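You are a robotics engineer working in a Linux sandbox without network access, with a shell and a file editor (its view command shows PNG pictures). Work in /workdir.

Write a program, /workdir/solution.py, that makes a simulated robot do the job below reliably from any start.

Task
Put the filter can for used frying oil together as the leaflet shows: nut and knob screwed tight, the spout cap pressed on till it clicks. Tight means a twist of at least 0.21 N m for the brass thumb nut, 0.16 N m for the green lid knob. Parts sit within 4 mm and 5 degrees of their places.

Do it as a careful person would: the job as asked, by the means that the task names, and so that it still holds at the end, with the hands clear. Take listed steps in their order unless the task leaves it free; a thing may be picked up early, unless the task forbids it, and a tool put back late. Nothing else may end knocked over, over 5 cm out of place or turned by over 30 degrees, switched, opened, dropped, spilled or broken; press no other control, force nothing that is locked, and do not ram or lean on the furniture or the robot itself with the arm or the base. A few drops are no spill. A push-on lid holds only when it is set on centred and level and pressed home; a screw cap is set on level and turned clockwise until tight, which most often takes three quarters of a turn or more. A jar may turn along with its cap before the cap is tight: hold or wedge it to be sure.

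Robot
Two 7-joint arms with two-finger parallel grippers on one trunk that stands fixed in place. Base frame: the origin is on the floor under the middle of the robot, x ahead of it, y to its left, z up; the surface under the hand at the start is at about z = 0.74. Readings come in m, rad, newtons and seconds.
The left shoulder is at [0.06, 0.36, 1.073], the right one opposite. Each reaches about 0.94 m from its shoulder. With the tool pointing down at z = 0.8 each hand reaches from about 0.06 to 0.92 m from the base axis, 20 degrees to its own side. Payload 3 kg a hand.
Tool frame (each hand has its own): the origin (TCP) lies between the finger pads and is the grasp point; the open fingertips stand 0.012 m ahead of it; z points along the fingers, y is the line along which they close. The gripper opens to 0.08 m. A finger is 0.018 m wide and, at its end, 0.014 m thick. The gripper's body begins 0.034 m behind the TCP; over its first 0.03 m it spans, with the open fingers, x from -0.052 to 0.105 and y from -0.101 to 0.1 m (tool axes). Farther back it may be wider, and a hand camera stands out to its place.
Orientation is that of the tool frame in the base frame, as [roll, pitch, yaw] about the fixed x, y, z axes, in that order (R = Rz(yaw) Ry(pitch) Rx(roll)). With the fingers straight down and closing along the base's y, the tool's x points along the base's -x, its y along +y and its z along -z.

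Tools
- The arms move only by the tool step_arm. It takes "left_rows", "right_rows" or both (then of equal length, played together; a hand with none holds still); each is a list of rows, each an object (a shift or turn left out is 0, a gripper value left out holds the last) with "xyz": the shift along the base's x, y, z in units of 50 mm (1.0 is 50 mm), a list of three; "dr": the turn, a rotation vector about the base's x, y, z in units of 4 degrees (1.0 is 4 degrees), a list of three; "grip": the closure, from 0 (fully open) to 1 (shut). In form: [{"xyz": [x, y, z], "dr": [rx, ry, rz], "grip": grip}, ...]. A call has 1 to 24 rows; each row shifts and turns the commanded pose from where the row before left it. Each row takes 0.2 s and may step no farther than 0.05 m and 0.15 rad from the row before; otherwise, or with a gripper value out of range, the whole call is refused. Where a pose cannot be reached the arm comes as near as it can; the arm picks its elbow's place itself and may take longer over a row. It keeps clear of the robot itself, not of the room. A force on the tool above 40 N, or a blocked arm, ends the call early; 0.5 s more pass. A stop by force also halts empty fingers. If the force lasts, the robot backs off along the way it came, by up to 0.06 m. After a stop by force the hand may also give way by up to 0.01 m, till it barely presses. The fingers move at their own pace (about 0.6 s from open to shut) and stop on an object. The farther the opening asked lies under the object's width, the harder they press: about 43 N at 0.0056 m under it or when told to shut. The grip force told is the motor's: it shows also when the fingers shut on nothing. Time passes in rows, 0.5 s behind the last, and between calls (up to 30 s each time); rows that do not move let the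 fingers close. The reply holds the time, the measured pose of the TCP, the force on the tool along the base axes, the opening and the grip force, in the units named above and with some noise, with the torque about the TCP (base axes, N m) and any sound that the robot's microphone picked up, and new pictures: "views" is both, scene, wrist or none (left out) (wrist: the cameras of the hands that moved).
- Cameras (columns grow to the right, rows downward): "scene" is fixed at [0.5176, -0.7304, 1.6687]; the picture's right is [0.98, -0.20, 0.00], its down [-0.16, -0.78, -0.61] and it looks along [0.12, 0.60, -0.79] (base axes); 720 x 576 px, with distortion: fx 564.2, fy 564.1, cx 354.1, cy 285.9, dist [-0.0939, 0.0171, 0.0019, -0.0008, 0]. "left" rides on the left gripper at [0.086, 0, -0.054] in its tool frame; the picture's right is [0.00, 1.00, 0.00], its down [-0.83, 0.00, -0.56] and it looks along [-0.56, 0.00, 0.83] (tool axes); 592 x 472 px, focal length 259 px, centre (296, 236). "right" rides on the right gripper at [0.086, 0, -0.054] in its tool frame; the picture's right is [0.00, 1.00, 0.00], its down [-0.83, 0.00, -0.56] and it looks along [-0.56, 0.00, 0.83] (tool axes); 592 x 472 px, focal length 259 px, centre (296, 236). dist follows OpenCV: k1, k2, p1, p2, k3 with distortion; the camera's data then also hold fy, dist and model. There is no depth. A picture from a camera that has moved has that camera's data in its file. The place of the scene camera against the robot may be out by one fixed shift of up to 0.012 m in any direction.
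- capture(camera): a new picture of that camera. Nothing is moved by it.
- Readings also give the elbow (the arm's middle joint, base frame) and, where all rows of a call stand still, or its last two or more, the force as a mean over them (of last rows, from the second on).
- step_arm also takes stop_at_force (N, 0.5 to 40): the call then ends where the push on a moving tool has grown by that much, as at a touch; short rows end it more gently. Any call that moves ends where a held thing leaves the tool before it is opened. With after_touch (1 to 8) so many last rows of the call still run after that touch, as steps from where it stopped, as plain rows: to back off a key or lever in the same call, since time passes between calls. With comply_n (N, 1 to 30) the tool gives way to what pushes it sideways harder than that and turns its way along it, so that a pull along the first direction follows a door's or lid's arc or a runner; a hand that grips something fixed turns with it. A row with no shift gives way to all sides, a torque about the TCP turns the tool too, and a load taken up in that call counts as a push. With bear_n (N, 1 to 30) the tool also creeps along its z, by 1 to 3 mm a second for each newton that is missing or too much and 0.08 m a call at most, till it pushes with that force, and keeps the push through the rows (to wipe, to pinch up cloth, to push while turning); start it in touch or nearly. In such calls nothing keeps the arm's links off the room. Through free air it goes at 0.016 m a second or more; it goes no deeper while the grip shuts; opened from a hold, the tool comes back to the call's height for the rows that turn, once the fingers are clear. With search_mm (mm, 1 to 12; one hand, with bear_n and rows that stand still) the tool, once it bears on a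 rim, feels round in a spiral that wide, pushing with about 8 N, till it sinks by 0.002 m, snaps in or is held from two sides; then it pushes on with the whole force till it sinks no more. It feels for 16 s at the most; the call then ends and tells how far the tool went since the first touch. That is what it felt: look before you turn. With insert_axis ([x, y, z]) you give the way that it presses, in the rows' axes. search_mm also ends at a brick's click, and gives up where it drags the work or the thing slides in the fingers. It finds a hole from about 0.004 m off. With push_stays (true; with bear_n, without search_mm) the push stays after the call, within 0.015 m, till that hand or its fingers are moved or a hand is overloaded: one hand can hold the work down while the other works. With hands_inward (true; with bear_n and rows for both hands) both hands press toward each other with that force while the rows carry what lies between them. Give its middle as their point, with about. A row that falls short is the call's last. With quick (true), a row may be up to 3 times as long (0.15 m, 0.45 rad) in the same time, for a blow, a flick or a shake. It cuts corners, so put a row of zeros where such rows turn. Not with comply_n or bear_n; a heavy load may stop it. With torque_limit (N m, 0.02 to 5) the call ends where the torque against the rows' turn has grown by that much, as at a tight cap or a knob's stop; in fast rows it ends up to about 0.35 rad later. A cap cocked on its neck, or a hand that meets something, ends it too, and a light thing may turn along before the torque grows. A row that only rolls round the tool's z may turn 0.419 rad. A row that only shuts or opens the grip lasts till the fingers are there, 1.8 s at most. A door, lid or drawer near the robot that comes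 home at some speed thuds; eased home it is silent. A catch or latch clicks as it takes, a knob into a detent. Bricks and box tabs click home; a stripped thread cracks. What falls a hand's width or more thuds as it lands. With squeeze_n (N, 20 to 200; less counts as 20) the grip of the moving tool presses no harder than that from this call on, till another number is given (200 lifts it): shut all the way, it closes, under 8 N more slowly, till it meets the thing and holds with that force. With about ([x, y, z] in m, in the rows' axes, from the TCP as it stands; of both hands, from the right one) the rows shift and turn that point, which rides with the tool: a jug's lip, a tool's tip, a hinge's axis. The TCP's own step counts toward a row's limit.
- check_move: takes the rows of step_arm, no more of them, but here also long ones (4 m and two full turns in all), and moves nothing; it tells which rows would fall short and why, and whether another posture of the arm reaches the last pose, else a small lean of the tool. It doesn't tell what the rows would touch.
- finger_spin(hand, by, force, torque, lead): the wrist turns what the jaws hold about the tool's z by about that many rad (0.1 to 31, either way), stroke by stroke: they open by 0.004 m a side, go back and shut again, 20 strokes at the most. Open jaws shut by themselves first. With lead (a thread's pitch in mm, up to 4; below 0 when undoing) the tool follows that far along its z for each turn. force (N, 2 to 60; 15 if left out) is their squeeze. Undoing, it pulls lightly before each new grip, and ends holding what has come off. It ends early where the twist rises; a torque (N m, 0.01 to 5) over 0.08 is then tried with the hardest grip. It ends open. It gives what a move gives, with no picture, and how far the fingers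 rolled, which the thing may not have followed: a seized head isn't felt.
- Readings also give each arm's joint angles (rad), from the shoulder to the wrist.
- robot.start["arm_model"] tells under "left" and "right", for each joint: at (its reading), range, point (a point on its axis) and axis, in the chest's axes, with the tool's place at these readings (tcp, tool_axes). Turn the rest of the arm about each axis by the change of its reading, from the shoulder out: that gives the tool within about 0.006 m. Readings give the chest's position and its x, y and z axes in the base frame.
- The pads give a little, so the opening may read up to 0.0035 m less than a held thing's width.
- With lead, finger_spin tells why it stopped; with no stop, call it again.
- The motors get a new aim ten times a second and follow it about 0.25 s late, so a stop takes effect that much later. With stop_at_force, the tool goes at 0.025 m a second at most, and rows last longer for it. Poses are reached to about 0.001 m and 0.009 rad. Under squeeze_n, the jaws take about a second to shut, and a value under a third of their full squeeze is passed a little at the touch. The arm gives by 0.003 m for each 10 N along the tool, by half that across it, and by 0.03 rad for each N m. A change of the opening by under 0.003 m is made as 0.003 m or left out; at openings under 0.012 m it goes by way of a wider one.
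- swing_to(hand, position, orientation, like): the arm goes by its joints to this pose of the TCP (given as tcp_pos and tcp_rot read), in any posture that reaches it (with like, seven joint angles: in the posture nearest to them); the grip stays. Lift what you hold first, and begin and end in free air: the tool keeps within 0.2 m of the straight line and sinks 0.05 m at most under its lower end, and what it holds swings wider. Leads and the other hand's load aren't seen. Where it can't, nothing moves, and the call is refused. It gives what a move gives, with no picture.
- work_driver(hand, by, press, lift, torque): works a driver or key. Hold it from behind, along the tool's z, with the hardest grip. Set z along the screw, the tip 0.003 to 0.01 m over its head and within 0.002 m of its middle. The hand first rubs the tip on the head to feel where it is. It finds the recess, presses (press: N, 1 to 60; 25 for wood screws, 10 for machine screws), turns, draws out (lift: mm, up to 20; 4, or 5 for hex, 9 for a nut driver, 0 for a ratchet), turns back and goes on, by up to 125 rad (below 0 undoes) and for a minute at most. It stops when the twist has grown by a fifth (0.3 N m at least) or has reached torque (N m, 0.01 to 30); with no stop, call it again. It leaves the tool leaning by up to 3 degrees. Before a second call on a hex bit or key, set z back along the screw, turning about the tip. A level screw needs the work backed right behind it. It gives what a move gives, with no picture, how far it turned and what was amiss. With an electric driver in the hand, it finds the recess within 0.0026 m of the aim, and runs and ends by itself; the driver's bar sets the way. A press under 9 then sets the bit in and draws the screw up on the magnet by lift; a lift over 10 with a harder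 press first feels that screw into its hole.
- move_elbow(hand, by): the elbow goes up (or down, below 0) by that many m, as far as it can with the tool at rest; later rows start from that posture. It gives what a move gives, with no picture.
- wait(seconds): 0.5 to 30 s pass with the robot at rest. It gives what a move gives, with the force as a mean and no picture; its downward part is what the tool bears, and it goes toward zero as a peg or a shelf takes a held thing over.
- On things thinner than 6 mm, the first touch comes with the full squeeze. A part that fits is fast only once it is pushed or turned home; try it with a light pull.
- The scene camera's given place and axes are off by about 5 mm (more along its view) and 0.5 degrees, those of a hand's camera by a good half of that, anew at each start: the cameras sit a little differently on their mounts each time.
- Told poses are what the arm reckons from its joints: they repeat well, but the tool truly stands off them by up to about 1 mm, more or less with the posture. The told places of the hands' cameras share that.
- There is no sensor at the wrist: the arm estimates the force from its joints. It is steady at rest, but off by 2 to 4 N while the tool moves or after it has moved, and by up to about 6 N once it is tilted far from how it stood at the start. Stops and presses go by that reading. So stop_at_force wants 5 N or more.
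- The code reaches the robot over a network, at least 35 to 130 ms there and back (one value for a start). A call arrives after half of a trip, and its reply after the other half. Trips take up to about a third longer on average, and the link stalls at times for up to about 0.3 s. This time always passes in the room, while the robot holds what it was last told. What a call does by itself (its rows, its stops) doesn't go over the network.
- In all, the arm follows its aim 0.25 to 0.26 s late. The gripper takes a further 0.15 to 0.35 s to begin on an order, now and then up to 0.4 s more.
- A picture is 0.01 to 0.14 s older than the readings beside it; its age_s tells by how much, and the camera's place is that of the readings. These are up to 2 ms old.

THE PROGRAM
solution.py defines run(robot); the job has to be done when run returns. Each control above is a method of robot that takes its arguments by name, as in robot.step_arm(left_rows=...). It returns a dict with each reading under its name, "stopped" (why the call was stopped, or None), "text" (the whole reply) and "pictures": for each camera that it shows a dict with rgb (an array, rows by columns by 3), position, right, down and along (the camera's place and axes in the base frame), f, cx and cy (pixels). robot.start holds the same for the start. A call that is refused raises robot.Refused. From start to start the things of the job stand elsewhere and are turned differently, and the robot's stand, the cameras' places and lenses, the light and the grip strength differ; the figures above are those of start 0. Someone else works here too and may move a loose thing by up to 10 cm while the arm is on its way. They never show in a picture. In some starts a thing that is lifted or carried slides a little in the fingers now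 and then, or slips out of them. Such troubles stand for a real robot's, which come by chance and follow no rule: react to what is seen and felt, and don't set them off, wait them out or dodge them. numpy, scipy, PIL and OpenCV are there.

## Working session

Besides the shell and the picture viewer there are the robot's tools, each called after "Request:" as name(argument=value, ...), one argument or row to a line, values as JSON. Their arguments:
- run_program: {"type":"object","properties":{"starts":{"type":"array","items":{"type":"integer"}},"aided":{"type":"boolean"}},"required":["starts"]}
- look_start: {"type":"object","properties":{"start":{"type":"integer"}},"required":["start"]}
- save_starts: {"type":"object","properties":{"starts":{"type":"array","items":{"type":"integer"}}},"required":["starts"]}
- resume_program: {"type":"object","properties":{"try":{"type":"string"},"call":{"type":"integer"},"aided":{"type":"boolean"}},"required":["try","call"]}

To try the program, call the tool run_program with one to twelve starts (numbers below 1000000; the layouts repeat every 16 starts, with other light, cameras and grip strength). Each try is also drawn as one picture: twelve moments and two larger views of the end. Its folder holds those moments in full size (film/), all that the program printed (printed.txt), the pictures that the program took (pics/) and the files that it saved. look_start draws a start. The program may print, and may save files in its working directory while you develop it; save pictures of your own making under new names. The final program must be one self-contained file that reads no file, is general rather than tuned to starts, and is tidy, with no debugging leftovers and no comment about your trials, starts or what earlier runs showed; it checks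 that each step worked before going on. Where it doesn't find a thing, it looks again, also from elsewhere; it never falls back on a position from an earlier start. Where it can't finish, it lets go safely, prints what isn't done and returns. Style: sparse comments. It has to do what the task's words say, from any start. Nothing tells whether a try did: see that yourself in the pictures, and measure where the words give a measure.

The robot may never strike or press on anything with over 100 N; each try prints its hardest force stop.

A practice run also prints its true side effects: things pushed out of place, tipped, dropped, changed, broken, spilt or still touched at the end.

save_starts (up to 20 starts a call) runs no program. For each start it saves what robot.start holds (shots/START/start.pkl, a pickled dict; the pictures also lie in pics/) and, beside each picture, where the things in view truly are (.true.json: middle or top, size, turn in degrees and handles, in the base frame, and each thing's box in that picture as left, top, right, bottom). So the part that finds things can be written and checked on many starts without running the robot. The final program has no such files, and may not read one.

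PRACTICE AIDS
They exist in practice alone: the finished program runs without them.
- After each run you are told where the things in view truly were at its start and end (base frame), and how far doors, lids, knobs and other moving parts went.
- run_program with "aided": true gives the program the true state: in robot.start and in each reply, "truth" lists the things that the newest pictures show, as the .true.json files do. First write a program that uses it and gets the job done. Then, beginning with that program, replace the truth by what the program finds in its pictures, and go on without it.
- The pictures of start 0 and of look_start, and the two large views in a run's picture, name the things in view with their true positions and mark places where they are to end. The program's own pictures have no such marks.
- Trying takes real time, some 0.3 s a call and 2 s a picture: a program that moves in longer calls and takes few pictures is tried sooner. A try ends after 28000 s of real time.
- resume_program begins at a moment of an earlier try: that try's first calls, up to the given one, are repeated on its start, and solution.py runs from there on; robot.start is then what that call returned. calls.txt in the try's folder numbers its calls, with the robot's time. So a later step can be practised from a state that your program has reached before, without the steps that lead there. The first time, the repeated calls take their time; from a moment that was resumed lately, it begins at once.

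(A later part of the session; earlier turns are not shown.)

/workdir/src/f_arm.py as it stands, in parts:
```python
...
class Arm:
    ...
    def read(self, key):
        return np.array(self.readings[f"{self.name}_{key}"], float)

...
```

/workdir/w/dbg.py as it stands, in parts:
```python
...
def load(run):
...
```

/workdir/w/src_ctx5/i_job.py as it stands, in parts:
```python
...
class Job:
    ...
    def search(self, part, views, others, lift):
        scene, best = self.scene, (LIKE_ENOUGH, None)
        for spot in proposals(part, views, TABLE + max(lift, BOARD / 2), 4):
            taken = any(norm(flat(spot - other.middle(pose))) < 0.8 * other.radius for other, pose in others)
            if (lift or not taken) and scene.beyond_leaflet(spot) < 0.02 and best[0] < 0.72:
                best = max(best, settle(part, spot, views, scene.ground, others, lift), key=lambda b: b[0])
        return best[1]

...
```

```bash
cd /workdir && cut -c1-240 runs/042_start48/dbg.txt
```

```text
[0 c0 v0 r30] PUT_IN RIGHT
[679 c3 v1 r35]   load hold [  0.9 -56.9  18.3] -0.3 seen [  0.9 -56.9  18.3] -0.3 true [  0.6 -57.4  16.6] tilt 0.5/0 q 0.59 op 4.3 F 20.9
[679 c3 v1 r35] !! Lost the bowl is not where it was ['measure_top', 'measure_level', 'check_seen', '__init__'] op 4.3
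[679 c3 v1 r35] SURVEY 
[699 c14 v4 r62]    0 lid err [-0.2  0.3 -0.8] tilt 5.5/6 | bowl err [ 20.7  -5.6 -12. ] tilt 0.0/19 | knob err [ 1.2  1.4 -0. ] tilt 0.0/0 | cap err [-0.5 -0.2 -0. ] tilt 0.0/0
[699 c14 v4 r62] IDENTIFY_UNSEATED 
[699 c14 v4 r75]   spout 96 104.0
[699 c14 v4 r81]    0.67 lid err [-0.6  0.7 -1.2] tilt 6.1/6 | bowl err [-0.1 -0.6 -1.6] tilt 19.4/19 | can err [9.7 1.4 0. ] tilt 0.0/0 | nut err [ 20.7  -4.6 -12. ] tilt 0.0/19 | cap err [-1.5 -0.8 -0. ] tilt 0.0/0 | cartridge err [ 26.7 
[730 c18 v4 r103] PUT_DOWN RIGHT
[744 c21 v4 r117] SET_DOWN RIGHT
[752 c25 v4 r124] PICK BOWL
[764 c30 v6 r140]   loose err [-0.5 -0.5 -1.6] tilt 19.6/19 q [0.68, 0.72]
[764 c30 v6 r140]   plan right lean 0 cost 0.1
[775 c33 v7 r148]   loose err [-0.6 -0.4 -1.7] tilt 19.4/19 q [0.67, 0.72, 0.71]
[789 c46 v8 r164]   MOVED cartridge [0.728, -0.062, 0.851] -> [0.726, -0.063, 0.884] tilt 20 yaw -156.0 -156.0
[789 c46 v8 r164]   MOVED nut [0.734, -0.065, 0.873] -> [0.733, -0.067, 0.906] tilt 20 yaw 162.0 161.0
[789 c46 v9 r164]   load hold [  1.  -64.6  30.9] 0.3 seen [  1.  -64.6  30.9] 0.3 true [  1.2 -63.9  29.7] tilt 19.8/20 q 0.44 op 2.6 F 21.4
[789 c46 v9 r164] PUT_IN RIGHT
[794 c48 v9 r172]   MOVED cartridge [0.726, -0.063, 0.884] -> [0.756, -0.069, 0.895] tilt 0 yaw -156.0 167.0
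[794 c48 v9 r172]   MOVED nut [0.733, -0.067, 0.906] -> [0.755, -0.07, 0.918] tilt 0 yaw 161.0 125.0
[794 c48 v10 r172]   load hold [  1.2 -64.3  31.2] 0.2 seen [  1.2 -64.3  31.2] 0.2 true [  1.3 -64.8  29.4] tilt 0.3/0 q 0.5 op 2.6 F 20.9
[794 c48 v10 r172]   level can [743.1 -69.6 739.4] err [-0.6  1.4 -0.6] tilt 0.2/0 q [0.86]
[809 c59 v10 r194]   lowered to [-0.4  0.1 -1.5] F [-1.2 -1.5 -1.3]
[812 c62 v10 r198] CHECK_FITTED RIGHT BOWL
[816 c64 v10 r201]   MOVED cartridge [0.756, -0.069, 0.895] -> [0.745, -0.07, 0.838] tilt 0 yaw 167.0 167.0
[816 c64 v10 r201]   MOVED nut [0.755, -0.07, 0.918] -> [0.744, -0.07, 0.861] tilt 0 yaw 125.0 125.0
[822 c66 v12 r206]   FITTED bowl [ 0.3 -0.3 -0. ] 0
[822 c66 v12 r206] PICK CARTRIDGE
[846 c71 v14 r245]   loose err [-0.6  0.9 -2.5] tilt 0.6/0 q [0.48, 0.67]
[846 c71 v14 r256] MAKE_ROOM CARTRIDGE
[846 c71 v14 r378]   shift None
[846 c71 v14 r378] !! Lost neither hand can take the cartridge ['plan', 'make_room', '__init__'] op 2.6
[846 c71 v14 r378] SURVEY 
[918 c96 v20 r445]   spout 103 104.0
[918 c96 v20 r457]    0.74 sieve err [0.2 0.9 0.6] tilt 0.0/0 | lid err [-0.   0.  -0.4] tilt 5.1/6 | bowl err [ 0.5 -0.2  0. ] tilt 0.0/0 | nut err [ 0.5 -0.2  0. ] tilt 0.0/0 | knob err [ 0.6  1.2 -0. ] tilt 0.0/0 | cap err [-0.1 -0.4  0.
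[918 c96 v20 r457] CHECK_FITTED RIGHT CARTRIDGE
[957 c100 v21 r484]   elbow right [ 320.  -298.1 1260. ]
[958 c101 v22 r486]   level bowl [743.6 -70.  818.3] err [-0.4 -0.1 -1.7] tilt 0.1/0 q [0.78, 0.84]
[958 c101 v22 r487]   spout 106 104.0
[958 c101 v22 r487]   FITTED cartridge [ 1.3 -0.3 -0. ] 0
[958 c101 v22 r487] CHECK_FITTED RIGHT NUT
[967 c105 v24 r496]   level bowl [744.  -70.2 818.5] err [-0.1 -0.1 -1.5] tilt 0.1/0 q [0.75, 0.71]
[967 c105 v24 r496]   spout 107 104.0
[967 c105 v24 r496]   FITTED nut [ 0.3 -0.3 -0. ] 0
[967 c105 v24 r496] PICK SIEVE
[980 c111 v26 r510]   loose err [-0.5  0.1  0.2] tilt 0.0/0 q [0.84, 0.82]
[980 c111 v26 r510]   plan right lean 0 cost 1.4
[991 c115 v27 r518]   loose err [-0.3  0.2  0. ] tilt 0.0/0 q [0.85, 0.84, 0.78]
[1004 c127 v29 r533]   load hold [ 0.7 57.  18.8] 0.4 seen [ 0.7 57.  18.8] 0.4 true [ 0.8 57.1 17.4] tilt 0.5/0 q 0.79 op 4.3 F 21.3
[1004 c127 v29 r533] PUT_IN RIGHT
[1014 c131 v30 r545]   load hold [ 1.3 56.9 18.5] -0.0 seen [ 1.3 56.9 18.5] -0.0 true [ 1.  56.9 17.4] tilt 0.6/0 q 0.6 op 4.3 F 20.6
[1014 c131 v30 r546]   level bowl [744.1 -70.3 818.6] err [ 0.1 -0.1 -1.4] tilt 0.2/0 q [0.72, 0.73, 0.74]
[1025 c141 v30 r557]   lowered to [ 0.7  0.3 18.3] F [-1.2  0.1  0.1]
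[1028 c144 v30 r561] CHECK_FITTED RIGHT SIEVE
[1036 c148 v32 r567]   FITTED sieve [ 0.3 -1.3 -0.5] 0
[1036 c148 v32 r567] PICK LID
[1053 c155 v34 r582]   loose err [-0.4  0.8 -1.1] tilt 6.0/6 q [0.8, 0.82]
[1053 c155 v34 r583]   plan left lean -20 cost 1.4
[1066 c160 v35 r592]   loose err [-0.2  0.5 -1.2] tilt 5.9/6 q [0.77, 0.79, 0.76]
[1078 c169 v37 r604]   load hold [ 4.7  0.1 12.7] -19.7 seen [ 4.7  0.1 12.7] -19.7 true [ 5.2 -0.2 11.3] tilt 5.8/6 q 0.73 op 25.4 F 20.9
[1078 c169 v37 r604] PUT_IN LEFT
[1087 c173 v38 r614]   load hold [ 4.7  0.1 12.7] -19.7 seen [ 4.7  0.1 12.7] -19.7 true [ 3.9 -0.1 11.4] tilt 0.2/0 q 0.77 op 25.4 F 21.5
[1087 c173 v38 r614]   level sieve [744.5 -70.6 875.5] err [0.4 0.4 0. ] tilt 0.1/0 q [0.56]
[1099 c183 v38 r627]   lowered to [ 0.   0.2 -1.5] F [ 0.1 -0.9 -1.5]
[1102 c186 v38 r632] CHECK_FITTED LEFT LID
[1110 c190 v40 r641]   FITTED lid [ 0.3 -0.3 -0.5] 0
[1110 c190 v40 r641] PICK KNOB
[1137 c201 v42 r671]   loose err [-0.4 -0.3 -0.1] tilt 0.0/0 q [0.6, 0.64]
[1137 c201 v42 r672]   plan right lean 20 cost 11.4
[1146 c205 v43 r681]   loose err [-0.6 -0.3 -0.1] tilt 0.0/0 q [0.6, 0.65, 0.51]
[1161 c218 v45 r698]   load hold [-3.9 -0.  10.5] 20.0 seen [-3.8  0.2 10.9] 17.0 true [-4.   0.1  9.8] tilt 0.4/0 q 0.57 op 30.9 F 20.8
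[1161 c218 v45 r698] PUT_IN RIGHT
[1161 c218 v45 r698] PUT_DOWN RIGHT
[1170 c221 v45 r712] SET_DOWN RIGHT
[1178 c225 v45 r723] PICK KNOB
[1188 c230 v47 r735]   loose err [-0.3 -0.9 -0.1] tilt 0.0/0 q [0.59, 0.58]
[1188 c230 v47 r735]   plan right lean 0 cost 1.7
[1198 c234 v48 r744]   loose err [-0.4 -1.  -0.1] tilt 0.0/0 q [0.6, 0.57, 0.57]
[1212 c247 v50 r760]   load hold [ 0.1 -0.   9.4] 0.2 seen [ 1.3 -0.   9.1] -0.5 true [-0.3 -0.   8.8] tilt 0.4/0 q 0.49 op 30.9 F 20.8
[1212 c247 v50 r760] PUT_IN RIGHT
[1219 c250 v51 r770]   load hold [ 0.1 -0.   9.4] 0.2 seen [ 1.3 -0.   9.1] -0.5 true [-0.1 -0.1  9.3] tilt 0.3/1 q 0.47 op 30.9 F 20.9
[1219 c250 v51 r770]   level lid [745.7 -70.9 895.3] err [ 1.5 -0.9 -0.2] tilt 0.3/0 q [0.63]
[1230 c260 v51 r781]   lowered to [0.1 0.1 2.6] F [-2.3 -0.8  0.7]
[1334 c306 v51 r905]   strokes L8@948.2 L8@948.4 L8@948.2 L16@946.2 L16@942.9*16 L16@944.2*9 s16@946.2*6
[1334 c306 v51 r905] CHECK_FITTED RIGHT KNOB
[1342 c310 v53 r910]   level lid [747.6 -70.1 894.4] err [ 0.6 -0.1 -1.1] tilt 0.1/0 q [0.79, 0.77]
[1342 c310 v53 r910]   spout 108 104.0
[1342 c310 v53 r910]   FITTED knob [ 2.3 -0.3  0. ] 0
[1342 c310 v53 r910] PICK CAP
[1359 c316 v55 r921]   level lid [747.3 -69.4 894.9] err [ 0.3  0.6 -0.6] tilt 0.1/0 q [0.83, 0.73]
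[1359 c316 v55 r921]   spout 112 104.0
[1359 c316 v55 r921]   level spout [719.3  32.8 831. ] at [719.3  32.8 839.5] tilt 0.0 q [0.54, 0.44]
[1389 c327 v57 r949]   loose err [-0.2 -1.2 -0. ] tilt 0.0/0 q [0.79, 0.82]
[1389 c327 v57 r955] MAKE_ROOM CAP
[1389 c327 v57 r1078]   shift [-105.   60.    0.]
[1430 c332 v59 r1098]   level lid [747.2 -70.3 894.6] err [ 0.1 -0.3 -0.9] tilt 0.3/0 q [0.8, 0.69]
[1430 c332 v59 r1098]   spout 109 104.0
[1430 c332 v59 r1098] TAKE_HANDLE RIGHT
[1453 c346 v59 r1111]   clasp 13.9
[1462 c350 v59 r1126] !! Lost the can had to be moved for the cap ['pick', 'plan', '__init__'] op 13.9
[1462 c350 v59 r1126] SURVEY 
[1472 c354 v59 r1131]   MOVED can [0.745, -0.071, 0.795] -> [0.645, -0.009, 0.795] tilt 0 yaw -76.0 -72.0
[1502 c374 v65 r1154]   spout 105 108.0
[1502 c374 v65 r1160]    0.85 lid err [1.  0.1 0.5] tilt 0.0/0 | cap err [-0.1 -0.4 -0. ] tilt 0.0/0
[1502 c374 v65 r1160] PICK CAP
[1529 c380 v67 r1173]   level lid [647.9  -8.5 894.8] err [-0.1  0.5 -0.7] tilt 0.1/0 q [0.7, 0.74]
[1529 c380 v67 r1173]   spout 116 108.0
[1529 c380 v67 r1173]   level spout [612.7  92.3 831. ] at [612.7  92.3 839.5] tilt 0.1 q [0.6, 0.48]
[1559 c390 v69 r1196]   loose err [-0.5 -0.9 -0.1] tilt 0.0/0 q [0.78, 0.78]
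[1559 c390 v69 r1202]   plan right lean -30 cost 16.5
[1578 c394 v70 r1211]   loose err [-0.6 -1.  -0.1] tilt 0.0/0 q [0.8, 0.75, 0.55]
[1589 c404 v72 r1220]   load hold [ 2.9 -0.   6.4] -30.4 seen [5.4 0.  5.5] -31.0 true [1.8 0.3 6.1] tilt 0.1/0 q 0.73 op 21.2 F 21.2
[1589 c404 v72 r1220] PUT_IN RIGHT
[1589 c404 v72 r1220] PUT_DOWN RIGHT
[1610 c408 v72 r1242] SET_DOWN RIGHT
[1618 c412 v72 r1248] PICK CAP
[1634 c418 v74 r1257]   level lid [647.8  -8.5 894.8] err [-0.2  0.4 -0.7] tilt 0.1/0 q [0.71, 0.74]
[1634 c418 v74 r1257]   spout 116 108.0
[1634 c418 v74 r1257]   level spout [612.5  92.2 831. ] at [612.5  92.2 839.5] tilt 0.0 q [0.57, 0.46]
[1654 c426 v76 r1271]   loose err [-0.3 -0.  -0. ] tilt 0.0/0 q [0.85, 0.82]
[1654 c426 v76 r1272]   plan left lean -15 cost 3.4
[1664 c430 v77 r1279]   loose err [-0.3 -0.  -0.1] tilt 0.0/0 q [0.85, 0.83, 0.81]
[1678 c443 v79 r1291]   load hold [ 1.4 -0.   6.2] -15.2 seen [5.1 0.1 2.7] -13.3 true [0.3 0.1 6.1] tilt 0.1/0 q 0.56 op 21.1 F 20.7
[1678 c443 v79 r1291] PUT_IN LEFT
[1685 c445 v79 r1298] TAKE_HANDLE RIGHT
[1701 c452 v79 r1315]   clasp 13.9
[1702 c453 v80 r1317]   load hold [ 1.4 -0.   6.2] -15.2 seen [5.1 0.1 2.7] -13.3 true [0.6 0.  6.3] tilt 0.4/0 q 0.53 op 21.1 F 20.9
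[1702 c453 v80 r1318]   level spout [610.8  92.1 831. ] at [610.8  92.1 839.5] tilt 0.1 q [0.46]
[1714 c463 v80 r1345]   lowered to [0.1 0.3 1.4] F [-0.4 -0.1 -0.8]
[1718 c467 v80 r1356]   >> heard: snap
[1719 c468 v80 r1358]   pressed [610.8  93.1 851.4] [-2.   1.4  8.3] [-2.  -2.4 -0.7]
[1730 c473 v80 r1369] CHECK_FITTED LEFT CAP
[1739 c477 v82 r1375]   FITTED cap [ 0.5 -0.4 -0. ] 0
[1739 c477 v82 r1375] CENTRE_LID 
[1751 c482 v84 r1384]   level lid [649.9  -7.7 894.7] err [-0.2  0.4 -0.8] tilt 0.2/0 q [0.76, 0.77]
[1751 c482 v84 r1384]   level can [646.4  -6.8 738. ] err [-0.8  1.2 -2. ] tilt 0.2/0 q [0.82, 0.74]
[1751 c482 v84 r1384] REACH_SCREW KNOB
[1751 c482 v84 r1384]   plan left lean 0 cost 1.1
[1782 c505 v86 r1404]   level lid [646.5  -7.3 894.7] err [ 0.4  0.7 -0.8] tilt 0.2/0 q [0.73, 0.77]
[1782 c505 v86 r1404]   level can [646.1  -6.4 738.4] err [-0.8  1.6 -1.6] tilt 0.1/0 q [0.75, 0.83]
[1788 c509 v86 r1408] END bowl [ 1.4 -0.2 -0. ] 0 | cartridge [ 98.4 -63.2  -0. ] 0 | nut [ 1.4 -0.2 -0. ] 0 | sieve [ 0.4 -1.2 -0.5] 0 | lid [-0.6 -1.2 -0.5] 0 | knob [-0.6 -1.2  0. ] 0 | cap [ 0.5 -0.4 -0. ] 0 cpu 449 elbow y max 0.3752
```

```bash
cd /workdir/w; cat > slips.py <<'E'
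import pickle,glob,re,sys
n=0
for f in sorted(glob.glob('/workdir/runs/0[2-9]*_start*/dbg.txt')):
    txt=open(f).read().splitlines()
    if not txt or 'SURVEY' not in txt[0]: continue
    n+=1
    try: d=pickle.load(open(f[:-3]+'pkl','rb'))
    except: continue
    for k,l in enumerate(txt):
        m=re.search(r' v(\d+).*!! Lost the (\w+) slipped',l)
        if m:
            v,p=int(m.group(1)),m.group(2)
            t=next((e['truth'][p] for e in d['log'][v+1:v+14] if p in e['truth']),None)
            tag=[x for x in txt[:k] if re.search(r'\] [A-Z_]{4}',x)][-1].split('] ')[1]
            print(f.split('/')[-2],p,tag,t and (t['centre'],t['tilt']))
print(n,'runs')
E
python slips.py
```

```text
022_start0 bowl STOP stopped in row 16 (left hand): the held thing left the tool; the commanded pose is now the measured one None
027_start0 bowl STOP stopped in row 5 (left hand): the held thing left the tool; the commanded pose is now the measured one ([0.822, 0.157, 0.788], 0)
027_start11 cartridge STOP stopped in row 12 (left hand): the held thing left the tool; the commanded pose is now the measured one ([0.761, -0.014, 0.754], 0)
027_start11 nut STOP stopped in row 7 (right hand): the held thing left the tool; the commanded pose is now the measured one ([0.511, -0.328, 0.757], 0)
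027_start11 nut STOP stopped in row 4 (left hand): the held thing left the tool; the commanded pose is now the measured one ([0.428, -0.103, 0.749], 180)
027_start13 sieve STOP stopped in row 8 (right hand): the held thing left the tool; the commanded pose is now the measured one ([0.704, -0.103, 0.769], 8)
027_start6 cartridge STOP stopped in row 1 (left hand): the held thing left the tool; the commanded pose is now the measured one ([0.707, 0.076, 0.838], 0)
027_start9 lid STOP stopped in row 5 (right hand): the held thing left the tool; the commanded pose is now the measured one ([0.488, 0.157, 0.763], 5)
031_start16 lid STOP stopped in row 5 (left hand): the held thing left the tool; the commanded pose is now the measured one ([0.586, 0.19, 0.764], 6)
031_start16 knob STOP stopped in row 13 (right hand): the held thing left the tool; the commanded pose is now the measured one ([0.537, -0.009, 0.755], 0)
031_start16 cap STOP stopped in row 7 (right hand): the held thing left the tool; the commanded pose is now the measured one ([0.47, 0.411, 0.749], 180)
031_start17 lid STOP stopped in row 6 (left hand): the held thing left the tool; the commanded pose is now the measured one ([0.458, 0.267, 0.764], 6)
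031_start21 bowl STOP stopped in row 12 (left hand): the held thing left the tool; the commanded pose is now the measured one ([0.683, 0.158, 0.788], 0)
031_start21 cartridge STOP stopped in row 8 (right hand): the held thing left the tool; the commanded pose is now the measured one ([0.5, 0.046, 0.754], 0)
031_start21 cartridge STOP stopped in row 9 (right hand): the held thing left the tool; the commanded pose is now the measured one ([0.515, 0.029, 0.754], 0)
031_start21 cartridge STOP stopped in row 5 (left hand): the held thing left the tool; the commanded pose is now the measured one ([0.515, 0.029, 0.754], 0)
031_start21 knob STOP stopped in row 19 (right hand): the held thing left the tool; the commanded pose is now the measured one ([0.632, -0.187, 0.763], 0)
031_start21 knob STOP stopped in row 9 (right hand): the held thing left the tool; the commanded pose is now the measured one ([0.644, -0.235, 0.763], 180)
031_start25 nut STOP stopped in row 22 (right hand): the held thing left the tool; the commanded pose is now the measured one ([0.609, -0.116, 0.749], 180)
031_start28 lid STOP stopped in row 3 (left hand): the held thing left the tool; the commanded pose is now the measured one ([0.454, 0.309, 0.763], 4)
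031_start28 cap STOP stopped in row 6 (left hand): the held thing left the tool; the commanded pose is now the measured one ([0.556, -0.26, 0.749], 0)
032_start25 bowl STOP stopped in row 18 (left hand): the held thing left the tool; the commanded pose is now the measured one ([0.702, 0.103, 0.792], 35)
032_start25 cap STOP stopped in row 3 (right hand): the held thing left the tool; the commanded pose is now the measured one ([0.378, 0.204, 0.751], 90)
038_start36 cartridge STOP stopped in row 6 (left hand): the held thing left the tool; the commanded pose is now the measured one ([0.492, -0.077, 0.754], 0)
038_start36 lid STOP stopped in row 6 (left hand): the held thing left the tool; the commanded pose is now the measured one ([0.517, 0.204, 0.766], 0)
038_start38 bowl STOP stopped in row 5 (left hand): the held thing left the tool; the commanded pose is now the measured one ([0.839, 0.295, 0.788], 0)
038_start42 nut STOP stopped in row 14 (right hand): the held thing left the tool; the commanded pose is now the measured one ([0.564, -0.21, 0.757], 0)
038_start43 nut STOP stopped in row 5 (right hand): the held thing left the tool; the commanded pose is now the measured one ([0.525, -0.372, 0.757], 0)
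038_start43 lid STOP stopped in row 5 (right hand): the held thing left the tool; the commanded pose is now the measured one ([0.521, -0.419, 1.122], 5)
039_start48 sieve STOP stopped in row 15 (right hand): the held thing left the tool; the commanded pose is now the measured one ([0.111, 0.513, 0.013], 180)
039_start50 bowl STOP stopped in row 4 (left hand): the held thing left the tool; the commanded pose is now the measured one ([0.689, 0.162, 0.788], 0)
039_start50 nut STOP stopped in row 15 (right hand): the held thing left the tool; the commanded pose is now the measured one ([0.518, -0.016, 0.749], 180)
039_start60 cartridge STOP stopped in row 4 (left hand): the held thing left the tool; the commanded pose is now the measured one ([0.777, 0.182, 0.754], 0)
039_start60 cartridge STOP stopped in row 1 (left hand): the held thing left the tool; the commanded pose is now the measured one ([0.417, -0.022, 0.754], 0)
039_start61 cartridge STOP stopped in row 6 (left hand): the held thing left the tool; the commanded pose is now the measured one ([0.458, -0.109, 0.754], 0)
039_start61 cartridge STOP stopped in row 12 (left hand): the held thing left the tool; the commanded pose is now the measured one ([0.507, -0.073, 0.754], 0)
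039_start61 nut STOP stopped in row 21 (right hand): the held thing left the tool; the commanded pose is now the measured one ([0.632, -0.109, 0.757], 0)
039_start61 knob STOP stopped in row 15 (right hand): the held thing left the tool; the commanded pose is now the measured one ([0.595, -0.215, 0.763], 0)
51 runs
```

```bash
cd /workdir && ls && wc -l src/*.py
```

```text
pics
runs
shots
solution.py
src
start0
w
   99 src/a_base.py
  102 src/b_parts.py
  218 src/c_camera.py
   63 src/d_fit.py
  257 src/e_find.py
  153 src/f_arm.py
  165 src/g_scene.py
  265 src/h_plan.py
  609 src/i_job.py
 1931 total
```

```bash
cd /workdir && cat src/a_base.py src/b_parts.py src/c_camera.py
```

```text
"""Puts the filter can together: bowl, cartridge, nut, sieve, lid, knob, spout cap."""
from collections import Counter, namedtuple
from copy import copy
from functools import cached_property
from itertools import chain, islice, product

import cv2
import numpy as np
from scipy.spatial import cKDTree
from scipy.spatial.distance import cdist
from scipy.spatial.transform import Rotation

MM, DEG = 0.001, np.pi / 180
TABLE, BOARD = 0.74, 0.008
UP = np.array([0.0, 0.0, 1.0])
DOWN = np.diag([-1.0, 1.0, -1.0])
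SIDE = {"left": 1, "right": -1}
OTHER = {"left": "right", "right": "left"}
norm = np.linalg.norm


class Trouble(Exception):
    """A step did not work out and may be tried again."""


class Lost(Trouble):
    """Something is not where it was last seen; views are the pictures that show it."""

    def __init__(self, text, views=()):
        super().__init__(text)
        self.views = list(views)


def vec(*values):
    return np.array(values, float)


def unit(v):
    return v / (norm(v, axis=-1, keepdims=True) + 1e-12)


def flat(v):
    return v * [1, 1, 0]


def heading(angle):
    return np.stack([np.cos(angle), np.sin(angle), 0 * angle], -1)


def circle(n):
    return heading(np.arange(n) * 2 * np.pi / n)


def bearing(v):
    return np.arctan2(v[1], v[0])


def wrap(angle):
    return (angle + np.pi) % (2 * np.pi) - np.pi


def rot(rotvec):
    return Rotation.from_rotvec(rotvec).as_matrix()


def rotvec(R):
    return Rotation.from_matrix(R).as_rotvec()


def between(a, b):
    return np.arccos(np.clip(a @ b, -1, 1))


def swing(a, b):
    """The least rotation that takes direction a to direction b."""
    axis = np.cross(a, b)
    if norm(axis) < 1e-9:
        axis = np.cross(a, [0.6, 0.64, 0.48])
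    return rot(unit(axis) * between(a, b))


class Pose(namedtuple("Pose", "foot axis")):
    """Where a round part is: the middle of its underside, and its upward axis."""

    def at(self, height):
        return self.foot + height * self.axis

    def tilt(self):
        return between(self.axis, UP)

    def out_of(self, p, R):
        return Pose(p + R @ self.foot, R @ self.axis)

    def into(self, p, R):
        return Pose((self.foot - p) @ R, self.axis @ R)


def stands(pose):
    return pose.tilt() < 25 * DEG
class Part:
    """A solid of revolution.

    outline: its section as (radius, height) corners in mm, counter-clockwise.
    rings: the corners that show as edges, each with its brighter side (1 inside, -1 outside, 0 either).
    walls: the corners from which an outer wall rises.
    seat: the height of its underside above the can's, once it is fitted.
    under: the rings that show from below, if they are others.
    """

    def __init__(self, name, outline, rings, walls, seat, under=None):
        self.name, self.rings, self.walls, self.under = name, rings, walls, under or rings
        self.outline, self.seat = np.array(outline) * MM, seat * MM
        self.radius, self.height = self.outline.max(0)
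        self.small = self.radius < 0.04
        self.run = np.roll(self.outline, -1, 0) - self.outline

    def middle(self, pose):
        return pose.at(self.height / 2)

    def lowest(self, pose):
        return pose.foot[2] + (self.outline @ vec(-norm(pose.axis[:2]), pose.axis[2])).min()

    @cached_property
    def skin(self):
        rings = [a + run * t for a, run in zip(self.outline, self.run)
                 for t in np.linspace(0, 1, int(norm(run) / 0.009) + 1, endpoint=False)]
        return np.vstack([r * circle(max(12, int(r / MM))) + h * UP for r, h in rings])

    def surface(self, pose):
        return pose.foot + self.skin @ swing(UP, pose.axis).T

    def contour(self, pose, eye, spacing):
        """Points on the edges seen from eye, with their tangents and brighter sides."""
        frame = swing(UP, pose.axis)
        e = (eye - pose.foot) @ frame
        points, tangents, sides = [], [], []
        for k, side in (self.rings if e[2] > self.height / 2 else self.under).items():
            r, h = self.outline[k]
            n = int(np.clip(2 * np.pi * r / spacing, 10, 110))
            a = np.arange(n) * 2 * np.pi / n
            points.append(r * heading(a) + h * UP)
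            tangents.append(heading(a + np.pi / 2) * np.sign(e[2] - h))
            sides.append(np.full(n, side))
        for k in self.walls:
            (r, h), (dr, dh) = self.outline[k], self.run[k]
            cos = (r + (e[2] - h) * dr / dh) / (norm(e[:2]) + 1e-9)
            if abs(cos) < 1:
                t = np.linspace(0.15, 0.85, int(np.clip(dh * np.sqrt(1 - cos ** 2) / spacing, 2, 14)))[:, None]
                for a in bearing(e) + np.arccos(cos) * vec(1, -1):
                    points.append((r + t * dr) * heading(a) + (h + t * dh) * UP)
                    tangents.append(np.tile(unit(dr * heading(a) + dh * UP), (len(t), 1)))
                    sides.append(np.zeros(len(t)))
        return pose.foot + np.vstack(points) @ frame.T, np.vstack(tangents) @ frame.T, np.concatenate(sides)

    def hides(self, pose, points, eye):
        """Whether the part lies between each of the points and eye."""
        frame = swing(UP, pose.axis)
        o, d = (points - pose.foot) @ frame, unit(eye - points) @ frame
        (r0, h0), (dr, dh) = self.outline.T, self.run.T
        u, v = dh * r0 + dr * (o[:, 2:] - h0), dr * d[:, 2:]
        a = dh ** 2 * (d[:, :2] ** 2).sum(1)[:, None] - v * v
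        b = dh ** 2 * (o[:, :2] * d[:, :2]).sum(1)[:, None] - u * v
        c = dh ** 2 * (o[:, :2] ** 2).sum(1)[:, None] - u * u
        disc = np.where(dh == 0, 0, b * b - a * c)
        hidden = np.zeros(len(points), bool)
        for sign in (1, -1):
            t = (sign * np.sqrt(np.abs(disc)) - b) / (a + 1e-30)
            q = o[:, None] + t[..., None] * d[:, None]
            s = ((norm(q[..., :2], axis=2) - r0) * dr + (q[..., 2] - h0) * dh) / (dr ** 2 + dh ** 2)
            met = (disc >= 0) & ((u + v * t) * dh >= 0) & (s > 0) & (s < 1)
            hidden |= (met & (t > 0.8 * MM)).any(1)
        return hidden


CAN = Part("can", [(0, 0), (57, 0), (59.8, 2.5), (60.1, 110), (57.4, 110), (57.4, 3), (0, 3)],
           {2: 0, 3: 1, 4: -1}, [2], 0)
BOWL = Part("bowl", [(0, 0), (34, 0), (34, 15), (54.5, 15), (55, 30), (66.8, 30), (66.6, 80), (64.2, 80), (64.2, 33),
                     (52, 33), (52, 22), (31, 21), (31, 4), (3.3, 4), (3.3, 44.5), (0, 44.5)],
            {6: 1, 7: -1, 11: 0, 14: 0}, [], 80, {1: 0, 3: 0, 5: 0})
CARTRIDGE = Part("cartridge", [(4.5, 2), (6.1, 0), (28.1, 0), (29, 1), (29, 3.5), (29, 24.5), (29, 27), (28.1, 28),
                               (6.1, 28), (4.5, 26)],
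                 {4: 0, 7: 0, 8: 0}, [4], 84, {1: 0, 2: 0, 5: 0})
NUT = Part("nut", [(5.2, 0), (10.7, 0), (10.7, 4.5), (14.7, 4.5), (14.8, 18), (4.1, 18), (4.1, 2)],
           {0: 0, 1: 0, 3: 0, 4: 0, 5: 0}, [3], 112)
SIEVE = Part("sieve", [(0, 0), (55, 0), (62, 24.5), (70, 24.5), (70.2, 27), (59.7, 26.7), (54, 3), (0, 3)],
             {4: 0, 5: 0}, [], 136, {1: 0, 3: 0})
LID = Part("lid", [(54, 1), (55.5, 1), (55.5, 7), (68, 7), (68.2, 11), (12.9, 17), (12.9, 26.6), (3, 26.6), (3, 37),
                   (0, 37), (0, 7), (54, 7)],
           {4: 0, 5: 0, 6: 0}, [5], 156, {0: 0, 3: 0})
KNOB = Part("knob", [(0, 0), (11.3, 0), (11.3, 15), (15.5, 15.5), (15.7, 27), (12, 29), (0, 30)],
            {1: 0, 3: 0, 4: 0}, [1, 3], 182)
CAP = Part("cap", [(7.5, 0), (11, 0), (11, 17.2), (9, 18), (0, 18), (0, 16), (7.5, 16)],
           {0: 0, 1: 0, 2: 0}, [1], 96)
SPOUT = Part("spout", [(0, 0), (9.5, 0), (9.5, 5), (7.2, 5), (7.2, 17), (5, 17), (5, 7), (0, 7)],
             {2: 0, 3: 0, 4: 0, 5: 0}, [3], 91)
STEPS = [BOWL, CARTRIDGE, NUT, SIEVE, LID, KNOB, CAP]
SPOUT_REACH = 0.1055
# The middle lines of the spout and the handle: distance from the can's axis toward the spout, and height.
SPOUT_LINE = np.array([(65, 39), (75, 47), (88, 58), (97, 69), (103, 80)]) * MM
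HANDLE_LINE = np.array([(-68, 92), (-80, 92), (-92, 92), (-103, 85), (-106, 72), (-106, 58), (-102, 45), (-88, 32),
                        (-72, 27)]) * MM
LENS = vec(0.086, 0, -0.054)
LENS_AXES = np.array([[0, 1, 0], [-0.82707, 0, -0.5621], [-0.5621, 0, 0.82707]]).T
# The white outline of a finger as its hand's camera sees it: pairs of ends, in mm from the pad's face.
FINGER_EDGES = np.array([
    [(8.47, 9.2, 10.79), (8.18, 14.32, 10.9)], [(8.71, 14.42, 10.32), (9.08, 14.33, -8.55)],
    [(9.3, 15.99, -6.11), (10.52, 25.16, -21.91)], [(10.55, 25.14, -21.93), (10.51, 25.19, -34.0)],
    [(8.92, 9.23, -8.03), (8.88, 9.04, 10.34)], [(-8.99, 7.71, -5.46), (9.59, 7.81, -5.27)],
    [(-9.66, 12.23, -13.06), (-9.11, 7.81, -5.37)]]) * MM
FINGER_BOXES = np.array([
    [(-10, -0.5, -9.5), (10, 15.5, 12)], [(-11, 7, -14), (11, 21.5, -5)],
    [(-11, 11, -21), (11, 25.5, -12)], [(-12, 8, -40), (12, 26.5, -18)], [(-22, -45, -90), (22, 110, -34)]]) * MM
# Ranges of log brightness, hue and chroma.
COLOURS = {
    "can": ((-0.6, 1.2), (-10, 45), (0.06, 0.45)), "bowl": ((-3, 2), (-180, 180), (0, 0.3)),
    "cartridge": ((-0.4, 1.2), (0, 38), (0.26, 0.8)), "nut": ((-1.5, 1.2), (-8, 18), (0.55, 3)),
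    "sieve": ((0.05, 2), (-180, 180), (0, 0.16)), "lid": ((0.3, 2), (-180, 180), (0, 0.3)),
    "knob": ((-1.5, 0.6), (-120, -78), (0.12, 0.8)), "cap": ((-1.2, 1.2), (17, 45), (0.6, 3)),
    "purple board": ((-0.7, 0.7), (145, 175), (0.17, 0.7)), "green board": ((-0.7, 0.7), (-80, -55), (0.15, 0.5)),
    "paper": ((0.2, 2), (-180, 180), (0, 0.25))}


def sample(image, uv):
    grid = uv.reshape(-1, uv.shape[-2], 2).astype(np.float32)
    values = cv2.remap(image, grid[..., 0], grid[..., 1], cv2.INTER_LINEAR, borderMode=cv2.BORDER_REPLICATE)
    return values.reshape(uv.shape[:-1] + image.shape[2:])


def robust_step(J, misfit, prior, offset):
    """One Gauss-Newton step that gives little weight to stray points; prior pulls offset to zero."""
    weight = 1 / (1 + misfit ** 2 / 4) ** 2
    H = (J.T * weight) @ J + prior
    return np.linalg.solve(H, (J.T * weight) @ misfit - prior @ offset)


class Sight:
    """The geometry of a hand's camera at one pose of that hand."""

    def __init__(self, camera, p, R, opening, load=None):
        self.camera, self.tool, self.opening, self.load = camera, (p, R), opening, load
        self.f, self.centre, self.size = camera.f, camera.centre, camera.size
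        self.mount(camera.shift)

    def mount(self, shift):
        p, R = self.tool
        self.eye, self.axes = p + R @ (LENS + shift[:3]), R @ LENS_AXES @ rot(shift[3:])

    def pixel(self, points):
        q = (points - self.eye) @ self.axes
        return q[..., :2] / np.maximum(q[..., 2:], 1e-4) * self.f + self.centre

    def ray(self, uv):
        d = (uv - self.centre) / self.f
        return np.concatenate([d, np.ones_like(d[..., :1])], -1) @ self.axes.T

    def on_level(self, uv, z):
        d = self.ray(uv)
        return self.eye + d * (z - self.eye[2]) / np.minimum(d[..., 2:], -1e-3)

    def inside(self, uv):
        return ((uv > 3) & (uv < self.size - 4)).all(-1)

    def shows(self, points):
        """Whether the points are in the picture and clear of the hand's own fingers and load."""
        p, R = self.tool
        o, eye = (points - p) @ R, (self.eye - p) @ R
        boxes = FINGER_BOXES + [0, self.opening / 2, 0]
        boxes = np.vstack([boxes, boxes * [1, -1, 1]])
        t = (boxes - o[:, None, None]) / (eye - o + 1e-12)[:, None, None]
        hit = np.maximum(t.min(2).max(2), 0) < t.max(2).min(2)
        covered = hit.any(1) | (self.load.part.hides(self.load.hold, o, eye) if self.load else False)
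        return self.inside(self.pixel(points)) & ~covered


class View(Sight):
    """A picture taken from a sight."""

    def __init__(self, rgb, *sight):
        super().__init__(*sight)
        self.smooth = cv2.GaussianBlur(rgb.astype(np.float32), (0, 0), 0.7)
        self.tones = self.smooth @ np.float32([[0.33, 1.1, 0.35], [0.34, -1.1, 0.35], [0.33, 0, -0.7]])

    @cached_property
    def free(self):
        """The pixels that the hand's own fingers and load leave free."""
        p, R = self.tool
        mask = np.ones(self.smooth.shape[:2], np.uint8)
        solids = [np.array(list(product(*box.T))) * [1, side, 1]
                  for box, side in product(FINGER_BOXES + [0, self.opening / 2, 0], (1, -1))]
        for corners in solids + ([self.load.part.surface(self.load.hold)] if self.load else []):
            corners[:, 2] = np.maximum(corners[:, 2], -0.05)
            cv2.fillConvexPoly(mask, cv2.convexHull(self.pixel(p + corners @ R.T).astype(np.int32)), 0)
        return cv2.erode(mask, np.ones((5, 5), np.uint8)) > 0

    @cached_property
    def colours(self):
        """Log brightness, hue (degrees from yellow toward red) and chroma, all against the table's grey."""
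        r, g, b = cv2.split(np.log((self.smooth + 10) / (self.camera.grey + 10)))
        red, yellow = r - g, (r + g) / 2 - b
        return cv2.merge([(r + g + b) / 3, np.degrees(np.arctan2(red, yellow)), np.hypot(red, yellow)])

    @cached_property
    def lines(self):
        return cv2.Canny(np.uint8(self.smooth), 25, 60, L2gradient=True) * self.free

    @cached_property
    def off_lines(self):
        return cv2.distanceTransform(np.uint8(self.lines == 0), cv2.DIST_L2, 3)

    @cached_property
    def ellipses(self):
        """The ellipses that long smooth lines belong to, as maps from the unit circle to pixels."""
        ring, found = circle(48) + UP, []
        for line, n in product(cv2.findContours(self.lines, cv2.RETR_LIST, cv2.CHAIN_APPROX_NONE)[0], (70, 110, 170, 270)):
            for arc in (line[k:k + n, 0] for k in range(0, len(line) - n, n // 5)):
                centre, size, angle = cv2.fitEllipse(arc)
                if min(size) > 15 and 50 < max(size) < 450:
                    axes = rot(angle * DEG * UP)[:2, :2] * size / 2
                    if norm(np.linalg.solve(axes, (arc - centre).T), axis=0).std() * min(size) < 1.4:
                        oval = np.c_[axes, centre]
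                        found.append((np.exp(-sample(self.off_lines, ring @ oval.T) ** 2 / 2).mean(), oval))
        kept = []
        for share, oval in sorted(found, key=lambda f: -f[0]):
            if share > 0.35 and all(cKDTree(ring @ other.T).query(ring @ oval.T)[0].mean() > 6 for other in kept):
                kept.append(oval)
        return kept

    def circles(self):
        """The circles that the ellipses may be: from the eye to the middle, in radii, and the axis toward the eye."""
        for oval in self.ellipses:
            back = np.linalg.inv(self.axes @ np.vstack([(oval - np.outer(self.centre, UP)) / self.f, UP]))
            (c, b, a), frame = np.linalg.eigh(back.T @ np.diag([1, 1, -1]) @ back)
            line = frame[:, 0] * np.sign(frame[:, 0] @ self.axes[:, 2]) * np.sqrt((b - c) / (a - c))
            for aside in frame[:, 2] * vec(1, -1)[:, None] * np.sqrt((a - b) / (a - c)):
                yield line * np.sqrt(-a / c) - aside * np.sqrt(-c / a), -line - aside

    def mask(self, name):
        return cv2.inRange(self.colours, *zip(*COLOURS[name])) > 0

    def across(self, points, tangents):
        """The pixels of edge points, the edges' normals there, and pixels along those per metre of shift."""
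        uv = self.pixel(points)
        t = unit(self.pixel(points + 1e-4 * tangents) - uv)
        n = np.stack([-t[:, 1], t[:, 0]], 1)
        depth = (points - self.eye) @ self.axes[:, 2:]
        slope = np.c_[n * self.f, -(n * (uv - self.centre)).sum(1)] / depth
        return uv, n, slope @ self.axes.T

    def contrast(self, uv, n, side, reach):
        """How much of an edge there is at half-pixel steps along each normal, from 0 to 1."""
        s = np.arange(-2 * reach - 2, 2 * reach + 3) / 2
        tones = sample(self.tones, uv[:, None] + n[:, None] * s[:, None])
        step = tones[:, :-4] - tones[:, 4:]
        size = norm(step, axis=2) * (step[..., 0] * side[:, None] >= 0)
        return s[2:-2], size ** 2 / (size ** 2 + 1.2 * (tones[:, 2:-2, 0] + 20))

    def edges(self, uv, n, side, reach):
        """The offsets of the likeliest edges along the normals, and their strengths."""
        s, c = self.contrast(uv, n, side, reach + 1)
        peak = (c[:, 1:-1] >= c[:, :-2]) & (c[:, 1:-1] > c[:, 2:])
        worth = peak * c[:, 1:-1] * np.exp(-0.5 * (s[1:-1] / (0.8 * reach)) ** 2)
        k, i = worth.argmax(1), np.arange(len(uv))
        a, b, d = (np.sqrt(c[i, k + j] / (1 - c[i, k + j])) for j in range(3))
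        fine = np.clip(0.5 * (a - d) / (a - 2 * b + d - 1e-9), -0.5, 0.5)
        return s[k + 1] + fine / 2, c[i, k + 1] * peak[i, k]


class Camera:
    """What a hand's camera is found to be like: its place on its mount, and the table's colour in it."""

    def __init__(self, picture):
        self.f, self.centre = picture["f"], vec(picture["cx"], picture["cy"]) - 0.5
        self.size = vec(*picture["rgb"].shape[1::-1])
        self.shift, self.grey = np.zeros(6), np.full(3, 100, np.float32)

    @staticmethod
    def finger_edges(view):
        t = np.linspace(0.15, 0.85, 9)[:, None, None]
        a, b = FINGER_EDGES[:, 0], FINGER_EDGES[:, 1]
        points = (a + t * (b - a)).reshape(-1, 3) + [0, view.opening / 2, 0]
        tangents = np.tile(unit(b - a), (len(t), 1))
        p, R = view.tool
        return p + np.vstack([points, points * [1, -1, 1]]) @ R.T, np.vstack([tangents, tangents * [-1, 1, -1]]) @ R.T

    def calibrate(self, views):
        """Finds the mount from the fingers in the pictures; returns the share of their edges that fit."""
        grid = np.array(list(product(np.arange(-14, 15, 1.5) * MM, repeat=3)))
        score = 0
        for view in views:
            view.mount(np.zeros(6))
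            points, tangents = self.finger_edges(view)
            n = view.across(points, tangents)[1]
            uv = view.pixel(points - (grid @ view.tool[1].T)[:, None])
            grey = cv2.GaussianBlur(view.tones[..., 0], (0, 0), 1.3)
            score += np.clip(sample(grey, uv + 2 * n) - sample(grey, uv - 2 * n), 0, 60).sum(1)
        self.shift = np.r_[grid[score.argmax()], 0, 0, 0]
        prior = np.diag(vec(4 * MM, 4 * MM, 4 * MM, 0.25 * DEG, 0.25 * DEG, 0.25 * DEG) ** -2)
        for reach in (5, 4, 3, 2, 2, 2, 2):
            J, misfit = [], []
            for view in views:
                view.mount(self.shift)
                points, tangents = self.finger_edges(view)
                uv, n, slope = view.across(points, tangents)
                off, strength = view.edges(uv, n, -np.ones(len(uv)), reach)
                use = (strength > 0.5) & view.inside(uv + [0, 20])
                J.append(np.c_[-slope @ view.tool[1], np.cross(slope, points - view.eye) @ view.axes][use])
                misfit.append(off[use])
            noise = 0.15 * reach
            misfit = np.concatenate(misfit)
            self.shift = self.shift + robust_step(np.vstack(J) / noise, misfit / noise, prior, self.shift)
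        floor = np.array([(x, y, TABLE) for x in np.arange(0.4, 0.85, 0.02) for y in np.arange(-0.45, 0.5, 0.02)])
        seen = []
        for view in views:
            view.mount(self.shift)
            seen.append(sample(view.smooth, view.pixel(floor[view.shows(floor)])))
        seen = np.vstack(seen) + 1
        cast = np.median(seen / seen.mean(1, keepdims=True), 0)
        self.grey = np.float32(cast * np.median(seen.mean(1)))
        return (np.abs(misfit) < 0.7).sum() / (len(views) * len(points))
```

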